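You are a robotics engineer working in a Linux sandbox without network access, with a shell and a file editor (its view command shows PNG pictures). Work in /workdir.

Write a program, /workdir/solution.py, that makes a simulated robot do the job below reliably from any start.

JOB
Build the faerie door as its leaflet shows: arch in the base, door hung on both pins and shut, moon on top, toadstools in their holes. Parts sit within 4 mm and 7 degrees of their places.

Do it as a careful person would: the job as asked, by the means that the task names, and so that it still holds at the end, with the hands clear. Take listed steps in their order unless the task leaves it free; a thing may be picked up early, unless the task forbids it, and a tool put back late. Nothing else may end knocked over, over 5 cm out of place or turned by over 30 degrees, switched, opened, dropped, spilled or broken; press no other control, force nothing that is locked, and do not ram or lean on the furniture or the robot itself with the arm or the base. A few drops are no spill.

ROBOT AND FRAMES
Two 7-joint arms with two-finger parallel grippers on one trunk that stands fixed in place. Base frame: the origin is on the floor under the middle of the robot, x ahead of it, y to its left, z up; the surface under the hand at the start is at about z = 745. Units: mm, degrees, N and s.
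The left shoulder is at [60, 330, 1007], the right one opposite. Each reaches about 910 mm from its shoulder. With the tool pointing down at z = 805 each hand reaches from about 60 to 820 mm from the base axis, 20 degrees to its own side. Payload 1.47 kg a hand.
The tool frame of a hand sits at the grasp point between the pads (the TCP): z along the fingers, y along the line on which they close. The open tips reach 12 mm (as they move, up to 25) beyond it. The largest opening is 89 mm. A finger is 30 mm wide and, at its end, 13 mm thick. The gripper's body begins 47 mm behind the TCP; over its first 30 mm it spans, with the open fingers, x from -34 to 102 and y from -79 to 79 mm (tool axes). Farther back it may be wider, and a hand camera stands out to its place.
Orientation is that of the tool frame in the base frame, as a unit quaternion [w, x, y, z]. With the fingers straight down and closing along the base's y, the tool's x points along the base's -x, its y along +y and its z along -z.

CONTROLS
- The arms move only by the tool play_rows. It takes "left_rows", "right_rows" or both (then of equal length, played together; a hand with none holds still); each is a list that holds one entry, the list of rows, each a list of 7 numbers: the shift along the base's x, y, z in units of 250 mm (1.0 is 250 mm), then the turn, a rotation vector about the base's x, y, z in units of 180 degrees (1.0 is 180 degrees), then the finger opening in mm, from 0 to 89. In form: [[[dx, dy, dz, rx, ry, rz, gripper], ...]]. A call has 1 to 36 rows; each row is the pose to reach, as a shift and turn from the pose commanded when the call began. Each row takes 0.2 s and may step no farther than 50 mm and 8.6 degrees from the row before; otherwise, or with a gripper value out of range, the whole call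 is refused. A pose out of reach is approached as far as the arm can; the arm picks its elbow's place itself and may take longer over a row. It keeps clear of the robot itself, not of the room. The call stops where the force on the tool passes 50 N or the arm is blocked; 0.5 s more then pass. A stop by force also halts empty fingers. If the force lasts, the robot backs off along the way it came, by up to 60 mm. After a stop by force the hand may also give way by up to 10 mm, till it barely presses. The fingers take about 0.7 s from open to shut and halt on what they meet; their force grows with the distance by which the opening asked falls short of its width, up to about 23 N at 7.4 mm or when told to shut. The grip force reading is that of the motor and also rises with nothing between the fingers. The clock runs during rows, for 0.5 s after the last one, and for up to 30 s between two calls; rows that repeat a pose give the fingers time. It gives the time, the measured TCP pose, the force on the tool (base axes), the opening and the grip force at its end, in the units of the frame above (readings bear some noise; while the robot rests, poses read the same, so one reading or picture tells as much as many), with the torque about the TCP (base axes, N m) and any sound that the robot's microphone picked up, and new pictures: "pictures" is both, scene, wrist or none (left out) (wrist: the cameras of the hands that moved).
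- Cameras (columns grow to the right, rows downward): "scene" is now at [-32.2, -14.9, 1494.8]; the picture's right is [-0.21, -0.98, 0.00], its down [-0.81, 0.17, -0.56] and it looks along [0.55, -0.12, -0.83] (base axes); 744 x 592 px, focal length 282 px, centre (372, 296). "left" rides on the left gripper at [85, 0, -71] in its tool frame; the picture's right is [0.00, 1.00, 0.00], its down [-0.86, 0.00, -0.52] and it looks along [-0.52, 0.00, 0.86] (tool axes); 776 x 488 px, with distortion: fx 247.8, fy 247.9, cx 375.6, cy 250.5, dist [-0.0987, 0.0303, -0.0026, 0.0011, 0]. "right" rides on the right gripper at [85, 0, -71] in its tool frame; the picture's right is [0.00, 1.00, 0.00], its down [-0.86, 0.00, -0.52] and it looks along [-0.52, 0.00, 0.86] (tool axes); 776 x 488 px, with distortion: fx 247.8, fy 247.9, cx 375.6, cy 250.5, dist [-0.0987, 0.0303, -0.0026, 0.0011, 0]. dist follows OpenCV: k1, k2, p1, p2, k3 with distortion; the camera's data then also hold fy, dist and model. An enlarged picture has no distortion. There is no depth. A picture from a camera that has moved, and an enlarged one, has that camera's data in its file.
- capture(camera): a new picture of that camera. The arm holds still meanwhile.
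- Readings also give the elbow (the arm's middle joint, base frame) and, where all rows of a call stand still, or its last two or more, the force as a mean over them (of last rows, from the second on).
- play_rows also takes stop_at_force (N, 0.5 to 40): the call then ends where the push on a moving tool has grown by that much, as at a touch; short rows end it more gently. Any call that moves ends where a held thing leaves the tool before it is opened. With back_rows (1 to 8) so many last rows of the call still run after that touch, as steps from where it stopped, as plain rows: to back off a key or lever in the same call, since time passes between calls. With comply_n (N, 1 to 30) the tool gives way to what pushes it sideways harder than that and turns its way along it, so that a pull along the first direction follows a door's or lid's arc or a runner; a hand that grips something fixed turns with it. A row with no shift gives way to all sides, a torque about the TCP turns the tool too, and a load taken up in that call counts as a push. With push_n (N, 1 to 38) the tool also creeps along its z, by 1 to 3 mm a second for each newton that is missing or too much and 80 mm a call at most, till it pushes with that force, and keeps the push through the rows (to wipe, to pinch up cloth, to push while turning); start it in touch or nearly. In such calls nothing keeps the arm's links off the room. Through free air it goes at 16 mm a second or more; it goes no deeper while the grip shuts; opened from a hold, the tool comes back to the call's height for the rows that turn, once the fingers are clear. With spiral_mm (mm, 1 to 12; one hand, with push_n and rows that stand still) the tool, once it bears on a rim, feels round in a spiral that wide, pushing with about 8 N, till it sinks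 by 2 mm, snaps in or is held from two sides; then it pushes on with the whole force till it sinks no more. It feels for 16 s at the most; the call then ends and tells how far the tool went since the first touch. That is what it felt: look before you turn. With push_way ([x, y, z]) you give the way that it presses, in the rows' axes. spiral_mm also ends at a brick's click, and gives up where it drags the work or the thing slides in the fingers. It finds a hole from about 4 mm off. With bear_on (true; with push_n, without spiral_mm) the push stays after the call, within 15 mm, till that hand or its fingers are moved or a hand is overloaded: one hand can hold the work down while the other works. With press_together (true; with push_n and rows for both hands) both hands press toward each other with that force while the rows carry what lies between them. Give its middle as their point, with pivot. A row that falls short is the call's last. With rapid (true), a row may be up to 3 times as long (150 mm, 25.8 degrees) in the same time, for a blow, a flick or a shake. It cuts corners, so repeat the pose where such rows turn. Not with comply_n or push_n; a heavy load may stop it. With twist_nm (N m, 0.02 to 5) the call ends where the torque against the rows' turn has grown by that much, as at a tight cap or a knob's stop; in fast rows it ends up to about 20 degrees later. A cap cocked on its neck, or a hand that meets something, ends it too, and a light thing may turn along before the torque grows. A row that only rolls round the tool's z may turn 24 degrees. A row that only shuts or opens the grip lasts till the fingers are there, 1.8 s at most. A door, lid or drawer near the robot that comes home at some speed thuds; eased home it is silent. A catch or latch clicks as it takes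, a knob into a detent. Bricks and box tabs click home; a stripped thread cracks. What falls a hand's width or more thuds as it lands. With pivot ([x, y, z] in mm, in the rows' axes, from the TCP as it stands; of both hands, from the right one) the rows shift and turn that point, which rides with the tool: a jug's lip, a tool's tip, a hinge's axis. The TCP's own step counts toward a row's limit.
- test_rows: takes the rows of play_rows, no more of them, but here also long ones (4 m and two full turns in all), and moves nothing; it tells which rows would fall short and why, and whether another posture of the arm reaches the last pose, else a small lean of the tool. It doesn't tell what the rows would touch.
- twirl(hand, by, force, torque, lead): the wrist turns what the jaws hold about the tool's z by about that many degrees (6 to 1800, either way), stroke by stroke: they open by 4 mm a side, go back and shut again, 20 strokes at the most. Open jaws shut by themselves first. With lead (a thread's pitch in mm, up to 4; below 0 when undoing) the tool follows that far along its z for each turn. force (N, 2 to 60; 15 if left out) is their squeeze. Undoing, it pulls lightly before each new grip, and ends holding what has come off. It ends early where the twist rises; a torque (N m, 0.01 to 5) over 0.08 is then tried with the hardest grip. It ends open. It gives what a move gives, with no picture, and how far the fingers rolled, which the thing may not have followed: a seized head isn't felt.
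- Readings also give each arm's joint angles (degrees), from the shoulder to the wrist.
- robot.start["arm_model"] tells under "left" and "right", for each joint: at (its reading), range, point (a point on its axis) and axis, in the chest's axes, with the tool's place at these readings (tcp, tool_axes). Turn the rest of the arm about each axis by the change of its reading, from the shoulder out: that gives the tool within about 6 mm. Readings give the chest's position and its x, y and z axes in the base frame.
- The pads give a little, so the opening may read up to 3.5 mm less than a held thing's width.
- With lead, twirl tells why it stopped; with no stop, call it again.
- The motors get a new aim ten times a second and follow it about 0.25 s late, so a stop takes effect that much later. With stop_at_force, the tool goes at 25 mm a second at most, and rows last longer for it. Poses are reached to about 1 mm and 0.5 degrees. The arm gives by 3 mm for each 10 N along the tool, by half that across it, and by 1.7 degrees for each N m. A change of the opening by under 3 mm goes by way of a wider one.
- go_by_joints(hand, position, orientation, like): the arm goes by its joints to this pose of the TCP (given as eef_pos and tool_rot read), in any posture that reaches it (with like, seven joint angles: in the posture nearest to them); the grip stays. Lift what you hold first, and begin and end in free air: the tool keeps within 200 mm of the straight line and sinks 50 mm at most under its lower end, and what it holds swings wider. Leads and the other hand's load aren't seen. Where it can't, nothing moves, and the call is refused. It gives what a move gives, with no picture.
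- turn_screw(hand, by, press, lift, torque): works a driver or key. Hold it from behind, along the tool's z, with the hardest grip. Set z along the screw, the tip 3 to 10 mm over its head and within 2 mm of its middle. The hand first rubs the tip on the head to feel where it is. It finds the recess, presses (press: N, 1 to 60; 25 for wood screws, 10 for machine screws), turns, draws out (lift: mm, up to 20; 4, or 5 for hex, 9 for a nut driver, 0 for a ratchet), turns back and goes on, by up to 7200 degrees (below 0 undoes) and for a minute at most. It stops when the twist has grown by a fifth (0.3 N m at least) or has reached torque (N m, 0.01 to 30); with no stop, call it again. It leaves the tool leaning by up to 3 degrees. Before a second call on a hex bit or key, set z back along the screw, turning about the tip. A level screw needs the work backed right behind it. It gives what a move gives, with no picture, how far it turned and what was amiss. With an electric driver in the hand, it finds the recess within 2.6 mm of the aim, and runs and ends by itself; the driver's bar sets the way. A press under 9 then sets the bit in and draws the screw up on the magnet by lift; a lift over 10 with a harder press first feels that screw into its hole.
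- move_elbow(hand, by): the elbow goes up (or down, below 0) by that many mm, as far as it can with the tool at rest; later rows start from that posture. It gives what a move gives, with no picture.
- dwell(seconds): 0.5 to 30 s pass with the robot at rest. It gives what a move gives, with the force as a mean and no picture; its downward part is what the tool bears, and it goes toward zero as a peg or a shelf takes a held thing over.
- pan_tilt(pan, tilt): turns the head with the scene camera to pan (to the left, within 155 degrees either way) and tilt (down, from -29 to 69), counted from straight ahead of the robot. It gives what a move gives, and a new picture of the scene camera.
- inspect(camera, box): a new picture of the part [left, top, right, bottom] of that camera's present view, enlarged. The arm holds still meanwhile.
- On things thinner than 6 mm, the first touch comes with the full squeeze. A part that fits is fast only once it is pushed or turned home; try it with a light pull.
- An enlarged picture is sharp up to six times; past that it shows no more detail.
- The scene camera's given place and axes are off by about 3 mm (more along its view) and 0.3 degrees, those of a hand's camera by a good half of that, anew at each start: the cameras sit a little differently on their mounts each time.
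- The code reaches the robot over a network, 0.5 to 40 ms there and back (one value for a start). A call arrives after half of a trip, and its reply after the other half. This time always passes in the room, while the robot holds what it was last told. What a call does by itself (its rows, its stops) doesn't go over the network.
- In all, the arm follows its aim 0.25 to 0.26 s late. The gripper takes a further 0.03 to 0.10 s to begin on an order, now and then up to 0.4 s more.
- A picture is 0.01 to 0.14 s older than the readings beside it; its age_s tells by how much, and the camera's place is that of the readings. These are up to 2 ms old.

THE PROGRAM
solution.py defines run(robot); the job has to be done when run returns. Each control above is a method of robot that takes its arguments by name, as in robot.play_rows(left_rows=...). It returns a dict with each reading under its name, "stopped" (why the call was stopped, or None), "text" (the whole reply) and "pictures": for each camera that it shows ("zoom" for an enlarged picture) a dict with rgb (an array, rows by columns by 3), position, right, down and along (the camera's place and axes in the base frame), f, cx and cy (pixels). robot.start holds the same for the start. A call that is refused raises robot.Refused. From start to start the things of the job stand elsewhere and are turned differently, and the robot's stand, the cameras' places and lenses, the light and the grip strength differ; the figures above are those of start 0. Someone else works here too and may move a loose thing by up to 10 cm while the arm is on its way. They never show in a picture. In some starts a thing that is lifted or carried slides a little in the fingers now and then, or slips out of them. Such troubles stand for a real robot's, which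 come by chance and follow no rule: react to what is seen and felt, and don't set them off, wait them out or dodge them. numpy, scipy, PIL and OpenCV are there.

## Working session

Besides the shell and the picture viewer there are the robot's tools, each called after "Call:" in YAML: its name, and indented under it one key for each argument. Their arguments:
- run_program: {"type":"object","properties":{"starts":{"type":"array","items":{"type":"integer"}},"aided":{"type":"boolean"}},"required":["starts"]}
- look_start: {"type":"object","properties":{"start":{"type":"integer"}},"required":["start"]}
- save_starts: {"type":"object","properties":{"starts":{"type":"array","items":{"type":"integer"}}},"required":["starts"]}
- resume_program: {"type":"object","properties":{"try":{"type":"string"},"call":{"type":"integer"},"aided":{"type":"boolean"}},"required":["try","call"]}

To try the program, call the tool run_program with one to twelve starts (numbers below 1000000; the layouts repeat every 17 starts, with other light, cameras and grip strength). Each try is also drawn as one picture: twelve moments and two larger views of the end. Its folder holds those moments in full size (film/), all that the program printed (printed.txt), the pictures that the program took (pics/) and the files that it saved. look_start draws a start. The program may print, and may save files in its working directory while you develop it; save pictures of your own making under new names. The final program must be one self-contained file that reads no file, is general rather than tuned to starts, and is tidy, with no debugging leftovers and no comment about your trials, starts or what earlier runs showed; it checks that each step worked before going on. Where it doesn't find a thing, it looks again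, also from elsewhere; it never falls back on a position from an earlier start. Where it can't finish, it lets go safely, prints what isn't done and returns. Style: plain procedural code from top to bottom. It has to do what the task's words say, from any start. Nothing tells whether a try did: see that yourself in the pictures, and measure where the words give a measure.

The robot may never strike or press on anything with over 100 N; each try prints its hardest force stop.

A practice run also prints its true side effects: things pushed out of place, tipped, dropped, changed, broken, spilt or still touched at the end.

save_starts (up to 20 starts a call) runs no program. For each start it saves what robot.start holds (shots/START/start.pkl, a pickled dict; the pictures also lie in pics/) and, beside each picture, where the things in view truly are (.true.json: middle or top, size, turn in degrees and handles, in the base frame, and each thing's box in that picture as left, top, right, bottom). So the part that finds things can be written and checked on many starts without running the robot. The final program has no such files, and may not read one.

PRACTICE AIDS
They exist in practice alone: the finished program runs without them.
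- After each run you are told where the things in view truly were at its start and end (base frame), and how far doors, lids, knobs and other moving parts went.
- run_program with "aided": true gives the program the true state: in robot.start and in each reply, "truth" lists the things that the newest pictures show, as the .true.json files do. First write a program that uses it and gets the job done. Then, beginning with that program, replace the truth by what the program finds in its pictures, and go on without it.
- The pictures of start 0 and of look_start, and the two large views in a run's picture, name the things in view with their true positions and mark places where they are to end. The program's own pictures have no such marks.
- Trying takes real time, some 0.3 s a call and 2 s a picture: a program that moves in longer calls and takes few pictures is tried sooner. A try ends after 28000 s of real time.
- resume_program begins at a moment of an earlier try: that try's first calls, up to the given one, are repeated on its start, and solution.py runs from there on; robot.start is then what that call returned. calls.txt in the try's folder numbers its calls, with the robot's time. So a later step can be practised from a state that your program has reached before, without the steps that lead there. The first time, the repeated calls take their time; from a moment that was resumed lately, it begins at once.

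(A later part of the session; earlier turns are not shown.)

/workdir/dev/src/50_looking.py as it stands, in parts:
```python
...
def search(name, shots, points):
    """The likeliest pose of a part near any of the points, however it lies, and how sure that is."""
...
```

```bash
cd /workdir && cat dev/src/70_job*
```

```text
# ---------------------------------------------------------------- handling parts

# The arch would rock along with a spiral, so its pins are felt for by taps at these offsets.
PROBES = [1.8 * turn(Z, bearing) @ X for bearing in (0, 180, 60, 240, 120, 300)]


def set_grip(hand, opening):
    play(hand, [tool(hand)] * 6, opening)


def take(hand, name, grasp):
    """Checks from just over the part that it is still there, then grips and lifts it."""
    clear = clear_of(name, grasp['T'])
    if not travel(hand, WORLD[name] @ clear, opened(grasp['width'])):
        raise Setback(f'there is no clear path to the {name}')
    T, sure = measure(name, WORLD[name], [photograph(hand, corners(name))], (4, 2, 1), (2, 2, 0.1, 0.1, 0.1, 1))
    if sure < 0.25 or np.linalg.norm(corners(name, T) - corners(name), axis=1).max() > 4:
        raise Setback(f'the {name} is not where it was')
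    WORLD[name] = T
    settle(hand, T @ clear @ pose((0, 0, 10)))
    if feel(hand, T @ grasp['T'], 4, 4):
        play(hand, [tool(hand) @ pose((0, 0, -1))])
    elif apart(tool(hand), T @ grasp['T'])[0] > 0.8:
        settle(hand, T @ grasp['T'], stop_at_force=4)
    if apart(tool(hand), T @ grasp['T'])[0] < grasp['slack']:
        set_grip(hand, 0)
    if abs(STATE[hand + '_grip_width'] - grasp['width'] + 1) > 4:
        set_grip(hand, opened(grasp['width']))
        follow(hand, line(tool(hand), T @ clear, 8))
        raise Setback(f'the fingers did not close on the {name}')
    offset = (inverse(tool(hand)) @ WORLD.pop(name) @ grasp['T'])[:3, 3]
    HELD[hand] = name, shifted(inverse(grasp['T']), offset * (1, 0, 1))
    up = shifted(tool(hand), 25 * Z)
    follow(hand, line(tool(hand), up, 4) + line(up, shifted(tool(hand), (freed(name, T) - T)[:3, 3]), 6))


def side_views(hand, host, points):
    """Pictures from the head and the idle hand, each set right by the host in it."""
    around = np.vstack([points, corners(host).clip(points.min(axis=0) - 110, points.max(axis=0) + 110)])
    shots = [photograph(camera, around, 10) for camera in ('scene', other_hand(hand))]
    return [shot for shot in shots if align(shot, host, (5, 2.5, 1.5), 0.5)[1] > 0.25]


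def measure_hold(hand, host):
    """Sees how the part sits in the fingers now; it may have slid or turned between the pads. Gives by how much."""
    name, hold = HELD[hand]
    frame, shape, before = tool(hand), SHAPES[name], tool(hand) @ hold
    shots = [photograph(hand, corners(name, before), 15)] + side_views(hand, host, corners(name, before))
    doubt = (6, 0.7, 6, 3 if 'round' in shape else 0.7, 5, 0.7)
    Rs = np.array([turn(frame[:3, 1], spin) for spin in RANDOM.normal(0, 12, 200)])
    ps = frame[:3, 3] + Rs @ (before - frame)[:3, 3] + RANDOM.normal(0, 7, (200, 2)) @ frame[:3, [0, 2]].T
    guesses = climb(shape, Rs @ before[:3, :3], ps, shots, in_the_way(name), frame[:3, [0, 2]].T, frame[:3, [1]].T)
    found = [measure(name, guess, shots, (5, 2.5, 1.2, 1), doubt, frame[:3, :3])
             for guess in [before] + [T for T, _ in guesses]]
    T, sure = max(found, key=lambda candidate: candidate[1] - 0.004 * min(sum(apart(candidate[0], before)), 15))
    askew = measure(name, T, shots)  # it may sit askew or have flipped over, if that suits the pictures clearly better
    if sure < 0.3:
        askew = best_of(askew, search(name, shots, apply(frame, list(product(range(-40, 41, 5), repeat=3)))))
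    T, sure = askew if askew[1] > sure + 0.12 else (T, sure)
    if sure < 0.2:
        raise Setback(f'the {name} is not to be seen in the fingers')
    if 'round' in shape:  # a turn about its own axis makes no difference
        T = min((T @ pose(R=turn(Z, spin)) for spin in range(0, 360, 2)), key=lambda same: apart(same, before)[1])
    HELD[hand] = name, inverse(frame) @ T
    return np.linalg.norm(corners(name, frame @ HELD[hand][1]) - corners(name, before), axis=1).max()


def host_in_place(hand, host):
    """A look from the carrying hand at what its part goes into. Gives whether that is still there."""
    if host != 'board':
        return measure_host(host, [photograph(hand, corners(host), 8)])
    around = apply(tool(hand) @ HELD[hand][1], list(product((-130, 130), (-130, 130), (0,))))
    measure_host(host, [photograph(hand, around, 8)])
    return True


def carrying(hand, T):
    """The tool's pose that puts the held part at T."""
    return T @ inverse(HELD[hand][1])


def grasp_now(hand):
    return dict(T=inverse(HELD[hand][1]), width=STATE[hand + '_grip_width'])


def check_hold(hand, goal, host):
    """Like measure_hold, but gives up where the part has slid so far that the hand could not bring it to its goal."""
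    name, slid, felt = HELD[hand][0], measure_hold(hand, host), ('arch',) * (goal['host'] == 'arch')
    if slid > 8 and not can_put(hand, name, grasp_now(hand), goal, ignore=('clutter', *felt), extra=-2):
        raise Setback(f'the {name} has slid too far in the fingers')
    return slid


def bring(hand, goal):
    """Carries the held part to over its goal, with a look at it before setting off and after each touch on the way."""
    for _ in range(5):
        if max(apart(tool(hand), carrying(hand, raised(goal, 22, 1)))) < 15:
            return
        check_hold(hand, goal, 'board')
        if not travel(hand, carrying(hand, raised(goal, 22, 1))):
            break
    raise Setback(f'there is no clear path for the {HELD[hand][0]}')


def line_up(hand, goal):
    """Brings the part just over its seat, looking again after each large correction."""
    for _ in range(3):
        if check_hold(hand, goal, goal['host']) < 3:
            break
        settle(hand, carrying(hand, raised(goal, 14, 1)), stop_at_force=5)
    if goal['aside'].any():
        feel(hand, carrying(hand, raised(goal, 11, 1)), 4, 5)
        feel(hand, carrying(hand, raised(goal, 11)), 4, 5)
        measure_hold(hand, goal['host'])
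    settle(hand, carrying(hand, raised(goal, 4)), stop_at_force=5)


def lower(hand, goal, grope):
    """Lowers the part by touch; with grope, it feels round for the seat from the rim. Gives whether it went in."""
    name, host, depth = HELD[hand][0], goal['host'], goal['depth']
    seat = carrying(hand, raised(goal, -depth))
    below = shifted(seat, -2.5 * Z)

    def height():
        return tool(hand)[2, 3] - seat[2, 3]

    feel(hand, below, 1.5, 3)
    if not depth:
        return True
    rough, grope = height() > 1.5, grope and abs(height() - depth) < 3
    if grope and host != 'arch':
        play(hand, [tool(hand)] * 2, push_n=5, spiral_mm=3, push_way=[0, 0, -1])
    for aside in PROBES if grope and host == 'arch' else ():
        if height() > depth - 3:
            up, over = shifted(tool(hand), 4 * Z), shifted(seat, aside + (height() + 4) * Z)
            play(hand, [up, up, over, over] + line(over, shifted(below, aside), 1.5), stop_at_force=3)
    if 1.5 < height() <= depth - 3:
        feel(hand, shifted(tool(hand), -(height() + 2.5) * Z), 1, 8)
    if rough:
        host_in_place(hand, host)
    measure_hold(hand, host)
    T = tool(hand) @ HELD[hand][1]
    return on_pins(T) if goal['aside'].any() else sits(name, T, goal)


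def lift_out(hand, goal):
    up = shifted(tool(hand), Z * max(carrying(hand, raised(goal, 10))[2, 3] - tool(hand)[2, 3], 3))
    follow(hand, line(tool(hand), up, 3) + line(up, carrying(hand, raised(goal, 14, 1)), 4, 2))


def let_go(hand):
    name, hold = HELD.pop(hand)
    WORLD[name] = tool(hand) @ hold
    set_grip(hand, opened(STATE[hand + '_grip_width']))
    follow(hand, line(tool(hand), WORLD[name] @ clear_of(name, inverse(hold)), 8))


def put(hand, goal):
    """Carries the held part to a goal and seats it there."""
    name, host = HELD[hand][0], goal['host']
    for attempt in range(5):
        bring(hand, goal)
        if not host_in_place(hand, host):
            if not locate(host) or (host in PARTS and not at_home(host)):
                raise Setback(f'the {host} is not in its place')
            continue
        line_up(hand, goal)
        if lower(hand, goal, attempt > 0):
            return let_go(hand)
        lift_out(hand, goal)
    raise Setback(f'the {name} does not go in')


def resting_place(hand):
    """Where the hand can take its part to set it down: standing, lying, or at worst just as it is held. Or None."""
    name, grasp, T = HELD[hand][0], grasp_now(hand), tool(hand) @ HELD[hand][1]
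    goals = sum(beds(name, T), stands(name))
    goals.sort(key=lambda goal: lean_cost(raised(goal, 0) @ grasp['T']) + goal['cost'])
    roomy = (goal for goal in goals + on_board(name, turn_vector(T[:3, :3])) if can_put(hand, name, grasp, goal))
    return next((goal for goal in islice(roomy, 8) if way_to(hand, carrying(hand, raised(goal, 22, 1)), 0)), None)


def put_down(hand):
    """Frees the hand safely: the part goes back to a stand or onto the board, or else straight down."""
    try:
        goal = resting_place(hand)
        if not goal:
            go_up(hand)
            swing(hand, over_table(hand, tool(hand)[:3, :3]))
            goal = resting_place(hand)
        if goal:
            put(hand, goal)
    finally:
        if hand in HELD:
            height = corners(HELD[hand][0], tool(hand) @ HELD[hand][1])[:, 2].min() - WORLD['table'][2, 3]
            feel(hand, shifted(tool(hand), -height * Z), 3, 4)
            let_go(hand)


def shove(name, earlier):
    """Slides a part that cannot be gripped where it lies to a more open place."""
    for hand, behind, shift in () if standing(name) else shoves(name, earlier):
        if travel(hand, behind @ pose((0, 0, -60)), 0):
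            settle(hand, behind @ pose((0, 0, -50)))
            if not feel(hand, behind, 4, 4):
                feel(hand, shifted(behind, shift + 5 * unit(shift)), 4, 5)
                WORLD[name] = shifted(WORLD[name], (tool(hand) - behind)[:3, 3] - 5 * unit(shift))
            off = shifted(tool(hand), -3 * unit(shift))
            return follow(hand, [off] + line(off, off @ pose((0, 0, -60)), 10))
    raise Setback(f'there is no way to move the {name}')


def door_pushes():
    """Ways to push the door with the closed fingers, all the way or else half of it.

    Gives the hand, the door's angles on the way, and the tool's pose on the door.
    """
    start, fingers = max(door_angle(), 0), hand_shape(0)['corners']
    whole = np.r_[np.arange(start + 12, 12, -4), np.arange(12, -3.1, -1.5)]
    for angles, spins in product((whole, whole[whole > start / 2]), ((90, -90), (0, 180))):
        for away, along, spin in product((10, 25, 0, 40), (0, 20, -20, 35, -35), spins):
            R = turn(X, away) @ turn(Y, along) @ turn(Z, spin) @ DOWN
            tips = fingers[fingers[:, 2] > 10] @ R.T
            contact = pose((5 - tips[:, 0].mean(), -2.9 - tips[:, 1].max(), 88 - tips[:, 2].min()), R)
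            path = [WORLD['arch'] @ hung(a) @ contact for a in angles]
            coming, going = ([shifted(T, height * Z) for height in (45, 22, 0)] for T in (path[0], path[-1]))
            for hand in hands_near(WORLD['door'][:3, 3]):
                if can_pass(hand, coming, 0) and can_pass(hand, path[::2] + going[::-1], 0, ignore=('door',)):
                    yield hand, angles, contact


def shut_door():
    """Eases the door shut. That also brings back the arch, which the open door's weight may have tipped."""
    for hand, angles, contact in door_pushes():
        arches = [WORLD['arch'] if a > 12 else upright(WORLD['arch']) for a in angles]
        sweep = [arch @ hung(a) @ contact for arch, a in zip(arches, angles)]
        if travel(hand, shifted(sweep[0], 45 * Z), 0):
            if not feel(hand, sweep[0], 5, 5):
                play(hand, sweep, stop_at_force=4)
                note('arch', arches[-1])
                WORLD['door'] = arches[-1] @ hung(max(angles[-1], 0))
            off = shifted(tool(hand), -10 * (tool(hand) @ inverse(contact))[:3, 1])
            return follow(hand, line(tool(hand), off, 4) + line(off, shifted(off, 45 * Z), 10))
    raise Setback('no hand can reach the front of the door')


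def straighten():
    """The arch can tip in its sockets. Closing the fingers round where its bow should be sets it upright again."""
    arch = raised(homes('arch')[0], -homes('arch')[0]['depth'])
    for lean, spin, hand in product((0, -20, 20, -40, 40), (0, 180), hands_near(arch[:3, 3])):
        at = arch @ pose((0, 0, 94), turn(Y, lean)) @ pose((0, 0, 69), turn(Z, spin) @ DOWN)
        clear = at @ pose((0, 0, -70))
        if can_pass(hand, line(clear, at), 72) and travel(hand, clear, 72):
            if not feel(hand, at, 5, 4):
                for opening in (50, 42, 34, 26, 18, 50):
                    set_grip(hand, opening)
                note('arch', arch)
            return follow(hand, line(tool(hand), clear, 8))
    raise Setback('no hand can reach the top of the arch')


# ---------------------------------------------------------------- the job

def tipped():
    return angle(WORLD['arch'][:3, 2], Z) > 1.5


def done(name, ajar=2.5):
    """Whether a part is in its place; the door has to be open by less than ajar, on an upright arch."""
    if not at_home(name):
        return False
    if name == 'door':
        return not tipped() and -4 < door_angle() < ajar
    return name != 'arch' or at_home('door') or not tipped()


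def host_ready(name):
    """Whether what a part goes onto is in place. With the door off it, the arch also has to be upright."""
    if name == 'door' and name in WORLD and standing(name):
        return done('arch')
    return name not in ('door', 'moon') or at_home('arch')


def next_move(name, tried):
    """Home if that can be done; else to where the part is easier to take, or a neighbour out of its way.

    Gives the part to move, and the hand, grasp and goal for it; or None.
    """
    both_ends = np.vstack([corners(name), corners(name, raised(homes(name)[0], 0))])
    if least_gap(SHAPES['tray'], WORLD['tray'], both_ends, 100) < 70:
        find_tray()
    plan = first_plan(name, ways_home(name) + ways_to_stand(name), tried)
    if plan:
        return name, *plan
    moved = [mover for mover, _, _ in tried]
    movers = [name] * (not standing(name)) + [n for n in neighbours(name) if moved.count(n) < moved.count(name) + 2]
    for mover in sorted(movers, key=lambda n: moved.count(n) + 1.5 * (n != name and not hinders(n, name, tried))):
        if mover != name and not locate(mover):
            continue
        plan = first_plan(mover, ways_to_stand(mover) * (mover != name) + ways_to_lie(mover), tried)
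        if plan:
            return mover, *plan
    plan = plan_move(name, homes(name), tried, ignore=('clutter',))
    return plan and (name, *plan)


def move_part(name, tried):
    move = next_move(name, tried)
    if move is None:
        earlier = tried.count((name, None, 'shove'))
        tried.append((name, None, 'shove'))
        return shove(name, earlier)
    mover, hand, grasp, goal = move
    tried.append((mover, hand, grasp['kind']))
    take(hand, mover, grasp)
    put(hand, goal)


def recover():
    for hand in HANDS:
        try:
            if hand in HELD:
                put_down(hand)
            go_up(hand)
            if tool(hand)[2, 3] < WORLD['table'][2, 3] + 200:
                park(hand)
        except Setback as setback:
            print(setback)


def fit_part(name):
    """Does one step of the leaflet, and looks at the result. Gives whether it is done."""
    host, tried, pushes = homes(name)[0]['host'], [], 0
    for _ in range(24):
        try:
            if tried and tried[-1][0] not in WORLD:  # the part moved last has slipped, and may lie anywhere
                survey()
            if (not host_ready(name) and not fit_part(host)) or not locate(name):
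                break
            if done(name, 1.3 if pushes < 2 else 2.5):
                return True
            if name not in ('arch', 'door') or not at_home('door'):
                move_part(name, tried)
            elif tipped() and door_angle() < 15:
                straighten()
            else:
                pushes += 1
                shut_door()
        except Setback as setback:
            print(f'{name}: {setback}')
            recover()
    return False


def prepare():
    """Parks the arms, finds everything and calibrates the cameras."""
    for hand in sorted(HANDS, key=lambda hand: apart(tool(hand), PARKED[hand])[0]):
        park(hand)
    find_furniture()
    WORLD['unknown'] = WORLD['table']
    calibrate()
    WORLD.update({name: raised(stands(name)[0], -12) for name in ('arch', 'door')})
    WORLD['tray'] = pose(WORLD['board'][:3, 3] - 450 * Y, turn(Z, -90))  # as near as it can stand, till it is measured
    survey()


def unfinished():
    """A look at the whole from all cameras, with the hands clear. Gives the parts that are not as the leaflet shows."""
    for hand in HANDS:
        park(hand)
    shots = [photograph(camera, np.vstack([corners('base'), corners('moon')]), 10) for camera in ('scene', *HANDS)]
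    shots = [shot for shot in shots if align(shot, 'base', (5, 2.5, 1.5), 0.5)[1] > 0.25]
    doubtful = []
    for name in PARTS:
        T, sure = measure(name, WORLD[name], shots, (4, 2, 1.5), (3,) * 6)
        if sure > 0.4:
            note(name, T)
        if sure <= 0.4 or not done(name):
            doubtful.append(name)
    return doubtful


def touch_up():
    """Sets right what has shifted meanwhile, till a look at the whole shows nothing amiss. Gives what is not done."""
    for _ in range(3):
        doubtful = unfinished()
        left = [name for name in doubtful if not fit_part(name)]
        if left or not doubtful:
            break
    return left


def persist(step):
    """Does a step; after a setback it starts it afresh, twice at the most."""
    for _ in range(2):
        try:
            return step()
        except Setback as setback:
            print(setback)
            recover()
    return step()


def run(robot):
    STATE.update(robot.start, robot=robot)
    GRIP.update(left=89.0, right=89.0)
    MOUNT.update({hand: inverse(tool(hand)) @ camera_pose(robot.start['pictures'][hand]) for hand in HANDS})
    MOUNT['scene'] = pose()
    WORLD.update(table=pose((480, -40, 745)), wall=pose(), bounds=pose())
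    left = list(PARTS)
    try:
        persist(prepare)
        while left and fit_part(left[0]):
            left.pop(0)
        if not left:
            left = persist(touch_up)
        for hand in HANDS:
            park(hand)
    except Exception as fault:
        print(fault)
        recover()
    print('Not done: ' + ', '.join(left) if left else 'The faerie door is built.')
```

```bash
cd /workdir && ls runs | tail -3; ls runs/067* ; cat dev/plantest.py | head -80; cat dev/src/90_dev.py
```

```text
067_start292
067_start293
067_start294
runs/067_start283:
calls.txt
film
film.png
fits.pkl
log.txt
pics
printed.txt
shots
solution.py

runs/067_start284:
calls.txt
film
film.png
fits.pkl
log.txt
pics
printed.txt
shots
solution.py

runs/067_start285:
calls.txt
film
film.png
fits.pkl
log.txt
pics
printed.txt
shots
solution.py

runs/067_start286:
calls.txt
film
film.png
fits.pkl
log.txt
pics
printed.txt
shots
solution.py

runs/067_start287:
calls.txt
film
film.png
fits.pkl
log.txt
pics
printed.txt
shots
solution.py

runs/067_start288:
calls.txt
film
film.png
fits.pkl
log.txt
pics
printed.txt
shots
solution.py

runs/067_start289:
calls.txt
film
film.png
fits.pkl
log.txt
pics
printed.txt
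shots
solution.py

runs/067_start290:
calls.txt
film
film.png
fits.pkl
log.txt
pics
printed.txt
shots
solution.py

runs/067_start291:
calls.txt
film
film.png
fits.pkl
log.txt
pics
printed.txt
shots
solution.py

runs/067_start292:
calls.txt
film
film.png
fits.pkl
log.txt
pics
printed.txt
shots
solution.py

runs/067_start293:
calls.txt
film
film.png
fits.pkl
log.txt
pics
printed.txt
shots
solution.py

runs/067_start294:
calls.txt
film
film.png
fits.pkl
log.txt
pics
printed.txt
shots
solution.py
"""offline planner test: python3 dev/plantest.py layouts..."""
import sys,glob,pickle,json,time
sys.path.insert(0,'/workdir/dev')
exec(''.join(open(f).read() for f in sorted(glob.glob('/workdir/dev/src/[1-7]*.py'))))
from truth import *
np.set_printoptions(suppress=True,precision=1,linewidth=170)
def setup(s):
    st=pickle.load(open(f'/workdir/shots/{s}/start.pkl','rb'));STATE.update(st)
    th=sum([json.load(open(f'/workdir/shots/{s}/pics/000_{c}.true.json'))['things'] for c in ('scene','left','right')],[])
    WORLD.clear();WORLD.update(truth_poses(th,globals()));set_board(WORLD['board']);WORLD.update(wall=pose(),bounds=pose())
    for h in HANDS:
        T=PARKED[h];x,y,z,w=Rotation.from_matrix(T[:3,:3]).as_quat()
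        STATE[h+'_eef_pos']=T[:3,3];STATE[h+'_tool_rot']=[w,x,y,z];STATE[h+'_joint angles']=posture(h,T)
def why(hand,T,opening,load=None,ignore=()):
    q=posture(hand,T)
    if q is None: return 'no posture'
    return q.round(),{n:round(room(hand,T,q,opening,load,ignore=[m for m in WORLD if m!=n]),1) for n in ['none']+list(WORLD) if n not in ignore and room(hand,T,q,opening,load,ignore=[m for m in WORLD if m!=n])<10}
if __name__=='__main__':
  for s in map(int,sys.argv[1:]):
    setup(s);out=[]
    for n in PARTS:
        if n not in WORLD: out.append(n+' ?');continue
        t=time.time();p=choose_move(n,[])
        out.append(f"{n}:{p and (p[0][0],p[1]['kind'],round(p[1]['cost']),p[2]['host'])} {time.time()-t:.0f}s".replace("'",'').replace(' ',''))
        g=p[2] if p and p[2]['host']!='board' else homes(n)[0]
        WORLD[n]=raised(g,-g['depth']) if n!='door' else WORLD['arch']@hung(0)
    print(s,*out,flush=True)


# ======== development logging
import time as _time, pickle as _pickle, os as _os, json as _json, traceback as _tb
_LOG = open('log.txt', 'w', buffering=1)
_os.makedirs('shots', exist_ok=True)
_MOST = [1000, 3600]
_D = dict(calls=0, depth=0, n=0, t0=_time.time())
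np.set_printoptions(suppress=True, precision=1, linewidth=200)
def _d(x):
    if isinstance(x, np.ndarray) and x.shape == (4, 4):
        return f"<{x[0,3]:.1f},{x[1,3]:.1f},{x[2,3]:.1f} yaw{np.degrees(np.arctan2(x[1,0],x[0,0])):.1f} z({x[0,2]:.3f},{x[1,2]:.3f},{x[2,2]:.2f})>"
    if isinstance(x, dict):
        if 'rgb' in x: return f"#{x.get('n')}"
        if 'kind' in x: return f"grasp{x['kind']}c{x['cost']:.0f}{_d(x['T'])}"
        if 'host' in x: return f"goal({x['host']}{_d(x['seat'])})"
        return '{' + ','.join(f'{k}={_d(v)}' for k, v in list(x.items())[:3]) + '}' if 'planes' not in x else 'shape'
    if isinstance(x, (list, tuple)): return '[' + ','.join(_d(v) for v in x[:6]) + (f'..{len(x)}' if len(x) > 6 else '') + ']'
    if isinstance(x, np.ndarray): return str(x) if x.size < 8 else f'arr{x.shape}'
    if isinstance(x, float): return f'{x:.2f}'
    return str(x)
def _log(*a): print(f"{_D['calls']:3d} {_time.time()-_D['t0']:4.0f}s " + ' ' * _D['depth'], *a, file=_LOG)
def _wrap(name, enter=True, nargs=3):
    f = globals()[name]
    def g(*a, **k):
        if enter: _log(name, *[_d(x) for x in a[:nargs]], k or '')
        _D['depth'] += 1; t = _time.time()
        try: r = f(*a, **k)
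        except Setback as e:
            _log('!!', name, e); raise
        finally: _D['depth'] -= 1
        if not enter: _log(name, *[_d(x) for x in a[:nargs]], '->', _d(r), f'({_time.time()-t:.1f}s)')
        elif r is not None: _log(name, '->', _d(r))
        return r
    globals()[name] = g
for _n in 'take put lower let_go put_down straighten shut_door shove locate survey calibration_views fit_part unfinished recover line_up'.split(): _wrap(_n, nargs=3)
for _n in 'search search_flat plan_move door_angle next_move'.split(): _wrap(_n, False, 1)
_route = route
def route(*a, **k):
    t = _time.time(); r = _route(*a, **k)
    if r is None or _time.time() - t > 1.5: _log('route', _d(a[1]), _d(a[3]), r and len(r), f'{_time.time()-t:.1f}s')
    return r
_OFF = dict(base=(0,0,14),arch=(0,-6.3,81),door=(-8,-5,56.5),moon=(0,0,18),red=(0,0,38),purple=(0,0,29),board=(0,0,10.5),leaflet=(0,0,132.5),tray=(0,0,27.5))
_NAMES = {'mossy base':'base','stone arch':'arch','teal faerie door':'door','gold moon topper':'moon','red toadstool':'red','purple toadstool':'purple','faerie door project board':'board','door leaflet':'leaflet','laundry tray':'tray'}
def _truth(name, T):
    for t in _D.get('truth') or ():
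        if _NAMES.get(t['name']) == name and T is not None and 'tilt' in t:
            return f"ERR{apply(T,_OFF[name])-t['centre']} tilt{angle(T[:3,2],Z):.1f}/{t['tilt']} yaw{(np.degrees(np.arctan2(T[1,0],T[0,0]))-t['yaw']+180)%360-180:.1f}"
    return ''
_measure = measure
def measure(name, T, shots, *a, **k):
    r = _measure(name, T, shots, *a, **k)
    import sys
    who = sys._getframe(1).f_code.co_name
    if who == '<listcomp>': who = sys._getframe(2).f_code.co_name
    if who == 'measure_part': who = sys._getframe(2 + (sys._getframe(1).f_code.co_name == '<listcomp>')).f_code.co_name
    if who not in ('search', 'measure_hold', 'search_flat'):
        _log('measure', name, _d(shots), _d(r[0]), f'sure {r[1]:.2f} moved {np.array(apart(T, r[0]))}', _truth(name, r[0]))
        _pickle.dump((name, r[0], [s['n'] for s in shots], dict(WORLD)), open('fits.pkl', 'ab'))
    _D.setdefault('sures', []).append(round(r[1], 2))
    return r
_hold = measure_hold
def measure_hold(hand, host):
    name, G = HELD[hand]; _D['sures'] = []; _D['al'] = []
    change = _hold(hand, host); r = HELD[hand][1]
    _log('hold', name, f"#{_D['n']-2}", _D['al'], 'shift', r[:3,3]-G[:3,3], 'turn', turn_vector(r[:3,:3]@G[:3,:3].T), _D['sures'], _truth(name, tool(hand) @ r))
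    _pickle.dump((name, tool(hand) @ r, [_D['n']-2, _D['n']-1, _D['n']], dict(WORLD)), open('fits.pkl', 'ab'))
    return change
_align = align
def align(shot, name, reaches, doubt):
    c, m = _align(shot, name, reaches, doubt)
    _D.setdefault('al', []).append(round(m, 2)); _pickle.dump(c, open(f"shots/{shot['n']}.align", 'wb'))
    if doubt > 1: _log('align', name, c[:3,3], turn_vector(c[:3,:3]).round(2).tolist(), round(m, 2))
    return c, m
_photograph = photograph
def photograph(camera, *a, **k):
    s = _photograph(camera, *a, **k); _D['n'] += 1; s['n'] = _D['n']
    _pickle.dump(dict(jpg=cv2.imencode('.png', _D['raw'])[1], white=WHITE[camera], camera=s['camera'], f=s['f'], centre=s['centre'], cam=camera, mount=MOUNT[camera],
                      hands=[(round(STATE[h + '_grip_width']), tool(h)) for h in HANDS], world=dict(WORLD), links=[T for _, T in s['hands'][2:]], held=dict(HELD), truth=_D.get('truth')), open(f"shots/{s['n']}.pkl", 'wb'))
    return s
_command = command
def command(control, **k):
    _D['calls'] += 1
    if _D['calls'] > _MOST[0] or _time.time() - _D['t0'] > _MOST[1]: raise RuntimeError('dev guard')
    r = _command(control, **k)
    if control == 'inspect':
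        _D['raw'] = r['pictures']['zoom']['rgb']; _D['truth'] = (r.get('truth') or []) + ([] if _D.get('tc') != STATE.get('clock_moved') else _D.get('truth') or []); _D['tc'] = STATE.get('clock_moved')
    else: STATE['clock_moved'] = _D['calls']
    if 'heard' in r.get('text', ''): _log('HEARD', r['text'][r['text'].index('heard'):][:60].split('\n')[0])
    return r
_play = play
def play(hand, poses, opening=None, **k):
    r = _play(hand, poses, opening, **k)
    q = joints(hand); e = tool(hand)[:3,3] - poses[-1][:3,3]
    _log('play', hand[0], len(poses), _d(poses[-1]), 'e', e, f'{apart(tool(hand), poses[-1])[1]:.1f}', 'F', np.array(STATE[hand + '_wrist_force']), 'w', STATE[hand + '_grip_width'], 'q', q.round().astype(int), k.get('stop_at_force', ''), (r or '')[-60:].replace('; the commanded pose is now the measured one', ''), 'SPIRAL' if 'spiral_mm' in k else '')
    return r
_recover = recover
def recover():
    import sys
    if not isinstance(sys.exc_info()[1], Setback): _tb.print_exc(file=_LOG); print(_tb.format_exc()[-700:])
    _recover()
_run = run
def run(robot):
    try: _run(robot)
    except Exception:
        _tb.print_exc(file=_LOG); print(_tb.format_exc()[-900:])
    for n in PARTS:
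        try: _log('END', n, _d(inverse(WORLD[homes(n)[0]['host']]) @ WORLD[n]))
        except KeyError: pass
    print('calls', _D['calls'], 'pics', _D['n'], 'clock', STATE.get('clock'), 'real', round(_time.time() - _D['t0']))
```

```bash
cd /workdir && grep -n "take right red\|take left red" runs/067_start294/log.txt; awk '$1>=176 && $1<=193' runs/067_start294/log.txt | cut -c1-230 | grep -v 'sure 0\.[012]' | head -50
python3 - <<'E'
import re,glob
# wrist travel during toadstool carries
out=[]
for f in sorted(glob.glob('/workdir/runs/06[4-7]_*/log.txt')):
    L=open(f).read().split('\n');cur=None
    for l in L:
        m=re.search(r' put (\w+) goal\((\w+)',l)
        t=re.search(r' take (\w+) (\w+) ',l)
        if t: name=t.group(2)
        p=re.search(r' play (\w) (\d+) .* q \[(.*?)\]',l)
        if p:
            q=list(map(int,p.group(3).split()))
            if cur is not None and int(p.group(2))>8 and name in('red','purple'):
                out.append((f.split('/')[-2],name,int(p.group(2)),abs(q[6]-last[6])))
            last=q
        if m: cur=1
        if 'line_up' in l or '!!' in l: cur=None
import numpy as np
a=np.array([(o[2],o[3]) for o in out]);print(len(a),np.percentile(a,[50,75,90,97],axis=0))
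print([o for o in out if o[3]>100 or o[2]>45])
E
```

```text
306:177  358s   take right red grasp(0, 0, 0)c0<0.0,0.0,69.3 yaw90.0 z(0.000,0.000,-1.00)> 
176  352s    play r 26 <278.2,87.8,947.4 yaw60.0 z(-0.129,-0.224,-0.97)> e [-1.  -0.9 -0.3] 0.4 F [0.1 0.1 0.2] w 88.6 q [ 35  15  30 102  -6  80   8]   
177  353s    measure red [#74,#75] <260.6,58.1,743.6 yaw92.6 z(-0.001,-0.001,1.00)> sure 0.82 moved [1.1 0.3] 
177  353s    measure red [#74,#75] <259.0,56.7,869.7 yaw92.6 z(0.025,0.021,-1.00)> sure 0.54 moved [3.1 1.9] 
177  353s   locate -> True
177  358s    plan_move red -> [right,grasp(0, 0, 0)c0<0.0,0.0,69.3 yaw90.0 z(0.000,0.000,-1.00)>,goal(base<68.0,-26.0,13.0 yaw180.0 z(0.000,0.000,1.00)>)] (5.0s)
177  358s   next_move red -> [red,right,grasp(0, 0, 0)c0<0.0,0.0,69.3 yaw90.0 z(0.000,0.000,-1.00)>,goal(base<68.0,-26.0,13.0 yaw180.0 z(0.000,0.000,1.00)>)] (5.0s)
177  358s   take right red grasp(0, 0, 0)c0<0.0,0.0,69.3 yaw90.0 z(0.000,0.000,-1.00)> 
179  363s    play r 38 <260.5,58.0,864.6 yaw-132.4 z(0.001,0.001,-1.00)> e [0.2 0.6 0.2] 0.3 F [ 0.4  1.  -0.6] w 62.1 q [  20    3   43  133   -3   45 -163]   
180  364s    measure red [#76] <261.4,58.3,743.6 yaw137.6 z(-0.001,-0.001,1.00)> sure 0.84 moved [0.8 0. ] 
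181  364s    play r 1 <261.3,58.2,854.6 yaw-132.4 z(0.001,0.001,-1.00)> e [-0.2 -0.3  0.5] 0.4 F [-0.3  1.  -0.9] w 62.1 q [  20    4   43  133   -4   44 -162]   
182  365s    play r 11 <261.3,58.2,812.9 yaw-132.4 z(0.001,0.001,-1.00)> e [-0.4 -1.1 -0.5] 0.4 F [ 0.8  0.6 -0.2] w 62.1 q [  22   11   41  135  -12   37 -156] 4  
183  365s    play r 1 <261.3,58.2,812.9 yaw-132.4 z(0.001,0.001,-1.00)> e [0.4 1.2 0.5] 0.4 F [ 1.1  0.  -0.7] w 62.1 q [  22   11   41  135  -13   37 -155] 4  
184  366s    play r 1 <261.3,58.2,812.9 yaw-132.4 z(0.001,0.001,-1.00)> e [-0.4 -0.4  0.5] 0.5 F [ 0.5 -0.8  0.2] w 62.1 q [  21   11   41  135  -12   37 -156] 4  
185  367s    play r 6 <260.9,57.8,813.4 yaw-132.7 z(-0.005,0.002,-1.00)> e [-0.5  0.   0.2] 0.1 F [-0.1 -1.  -0.7] w 47.6 q [  21   11   41  135  -12   37 -156]   
186  368s    play r 11 <260.4,57.8,838.6 yaw-132.7 z(-0.004,0.000,-1.00)> e [ 0.1  0.3 -0.9] 0.0 F [-0.4  0.2  0.1] w 47.6 q [  20    7   43  134   -7   41 -160]   
186  368s   put right goal(base<68.0,-26.0,13.0 yaw180.0 z(0.000,0.000,1.00)>) 
189  373s    hold red #77 [0.86, 0.64] shift [ 1.9 -0.9 -1.2] turn [ 0.9  1.  -0. ] [0.53, 0.53, 0.53] 
189  374s    route <260.5,58.1,837.7 yaw-132.7 z(-0.004,0.000,-1.00)> <539.1,-266.4,872.8 yaw-134.3 z(0.001,0.024,-1.00)> 87 1.9s
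190  379s    HEARD heard: thud, thud
190  379s    !! put the red left the fingers
190  379s   recover 
191  380s    play r 14 <273.3,9.3,1083.4 yaw69.6 z(-0.005,0.011,-1.00)> e [1.8 0.  0.5] 0.2 F [-0.8 -0.4  0.3] w 0.1 q [ 22 -18  30 114  10  82 -21]   
191  380s   survey 
192  382s    play r 20 <459.7,93.3,1015.4 yaw30.0 z(0.000,0.000,-1.00)> e [-2.4  0.4  0.2] 0.2 F [-0.1  0.6  0.3] w 89.1 q [ 24  23  29  81 -11  78  24]   
103 [[ 30.    24.  ]
 [ 40.5   44.  ]
 [ 65.8  120.  ]
 [ 84.76 215.8 ]]
[('064_start253', 'red', 73, 120), ('064_start254', 'purple', 81, 86), ('064_start256', 'red', 86, 240), ('064_start256', 'purple', 79, 81), ('065_start259', 'purple', 65, 104), ('065_start261', 'red', 58, 29), ('065_start262', 'red', 66, 144), ('065_start264', 'purple', 55, 64), ('065_start265', 'purple', 39, 197), ('065_start269', 'red', 53, 124), ('065_start269', 'red', 92, 217), ('065_start270', 'red', 73, 120), ('065_start270', 'purple', 65, 152), ('066_start271', 'purple', 48, 43), ('066_start272', 'red', 45, 150), ('066_start272', 'red', 70, 152), ('066_start272', 'red', 66, 73), ('066_start273', 'purple', 105, 296), ('066_start278', 'red', 60, 50), ('067_start286', 'red', 46, 26), ('067_start287', 'red', 57, 86), ('067_start288', 'purple', 53, 40), ('067_start289', 'purple', 85, 258)]
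```

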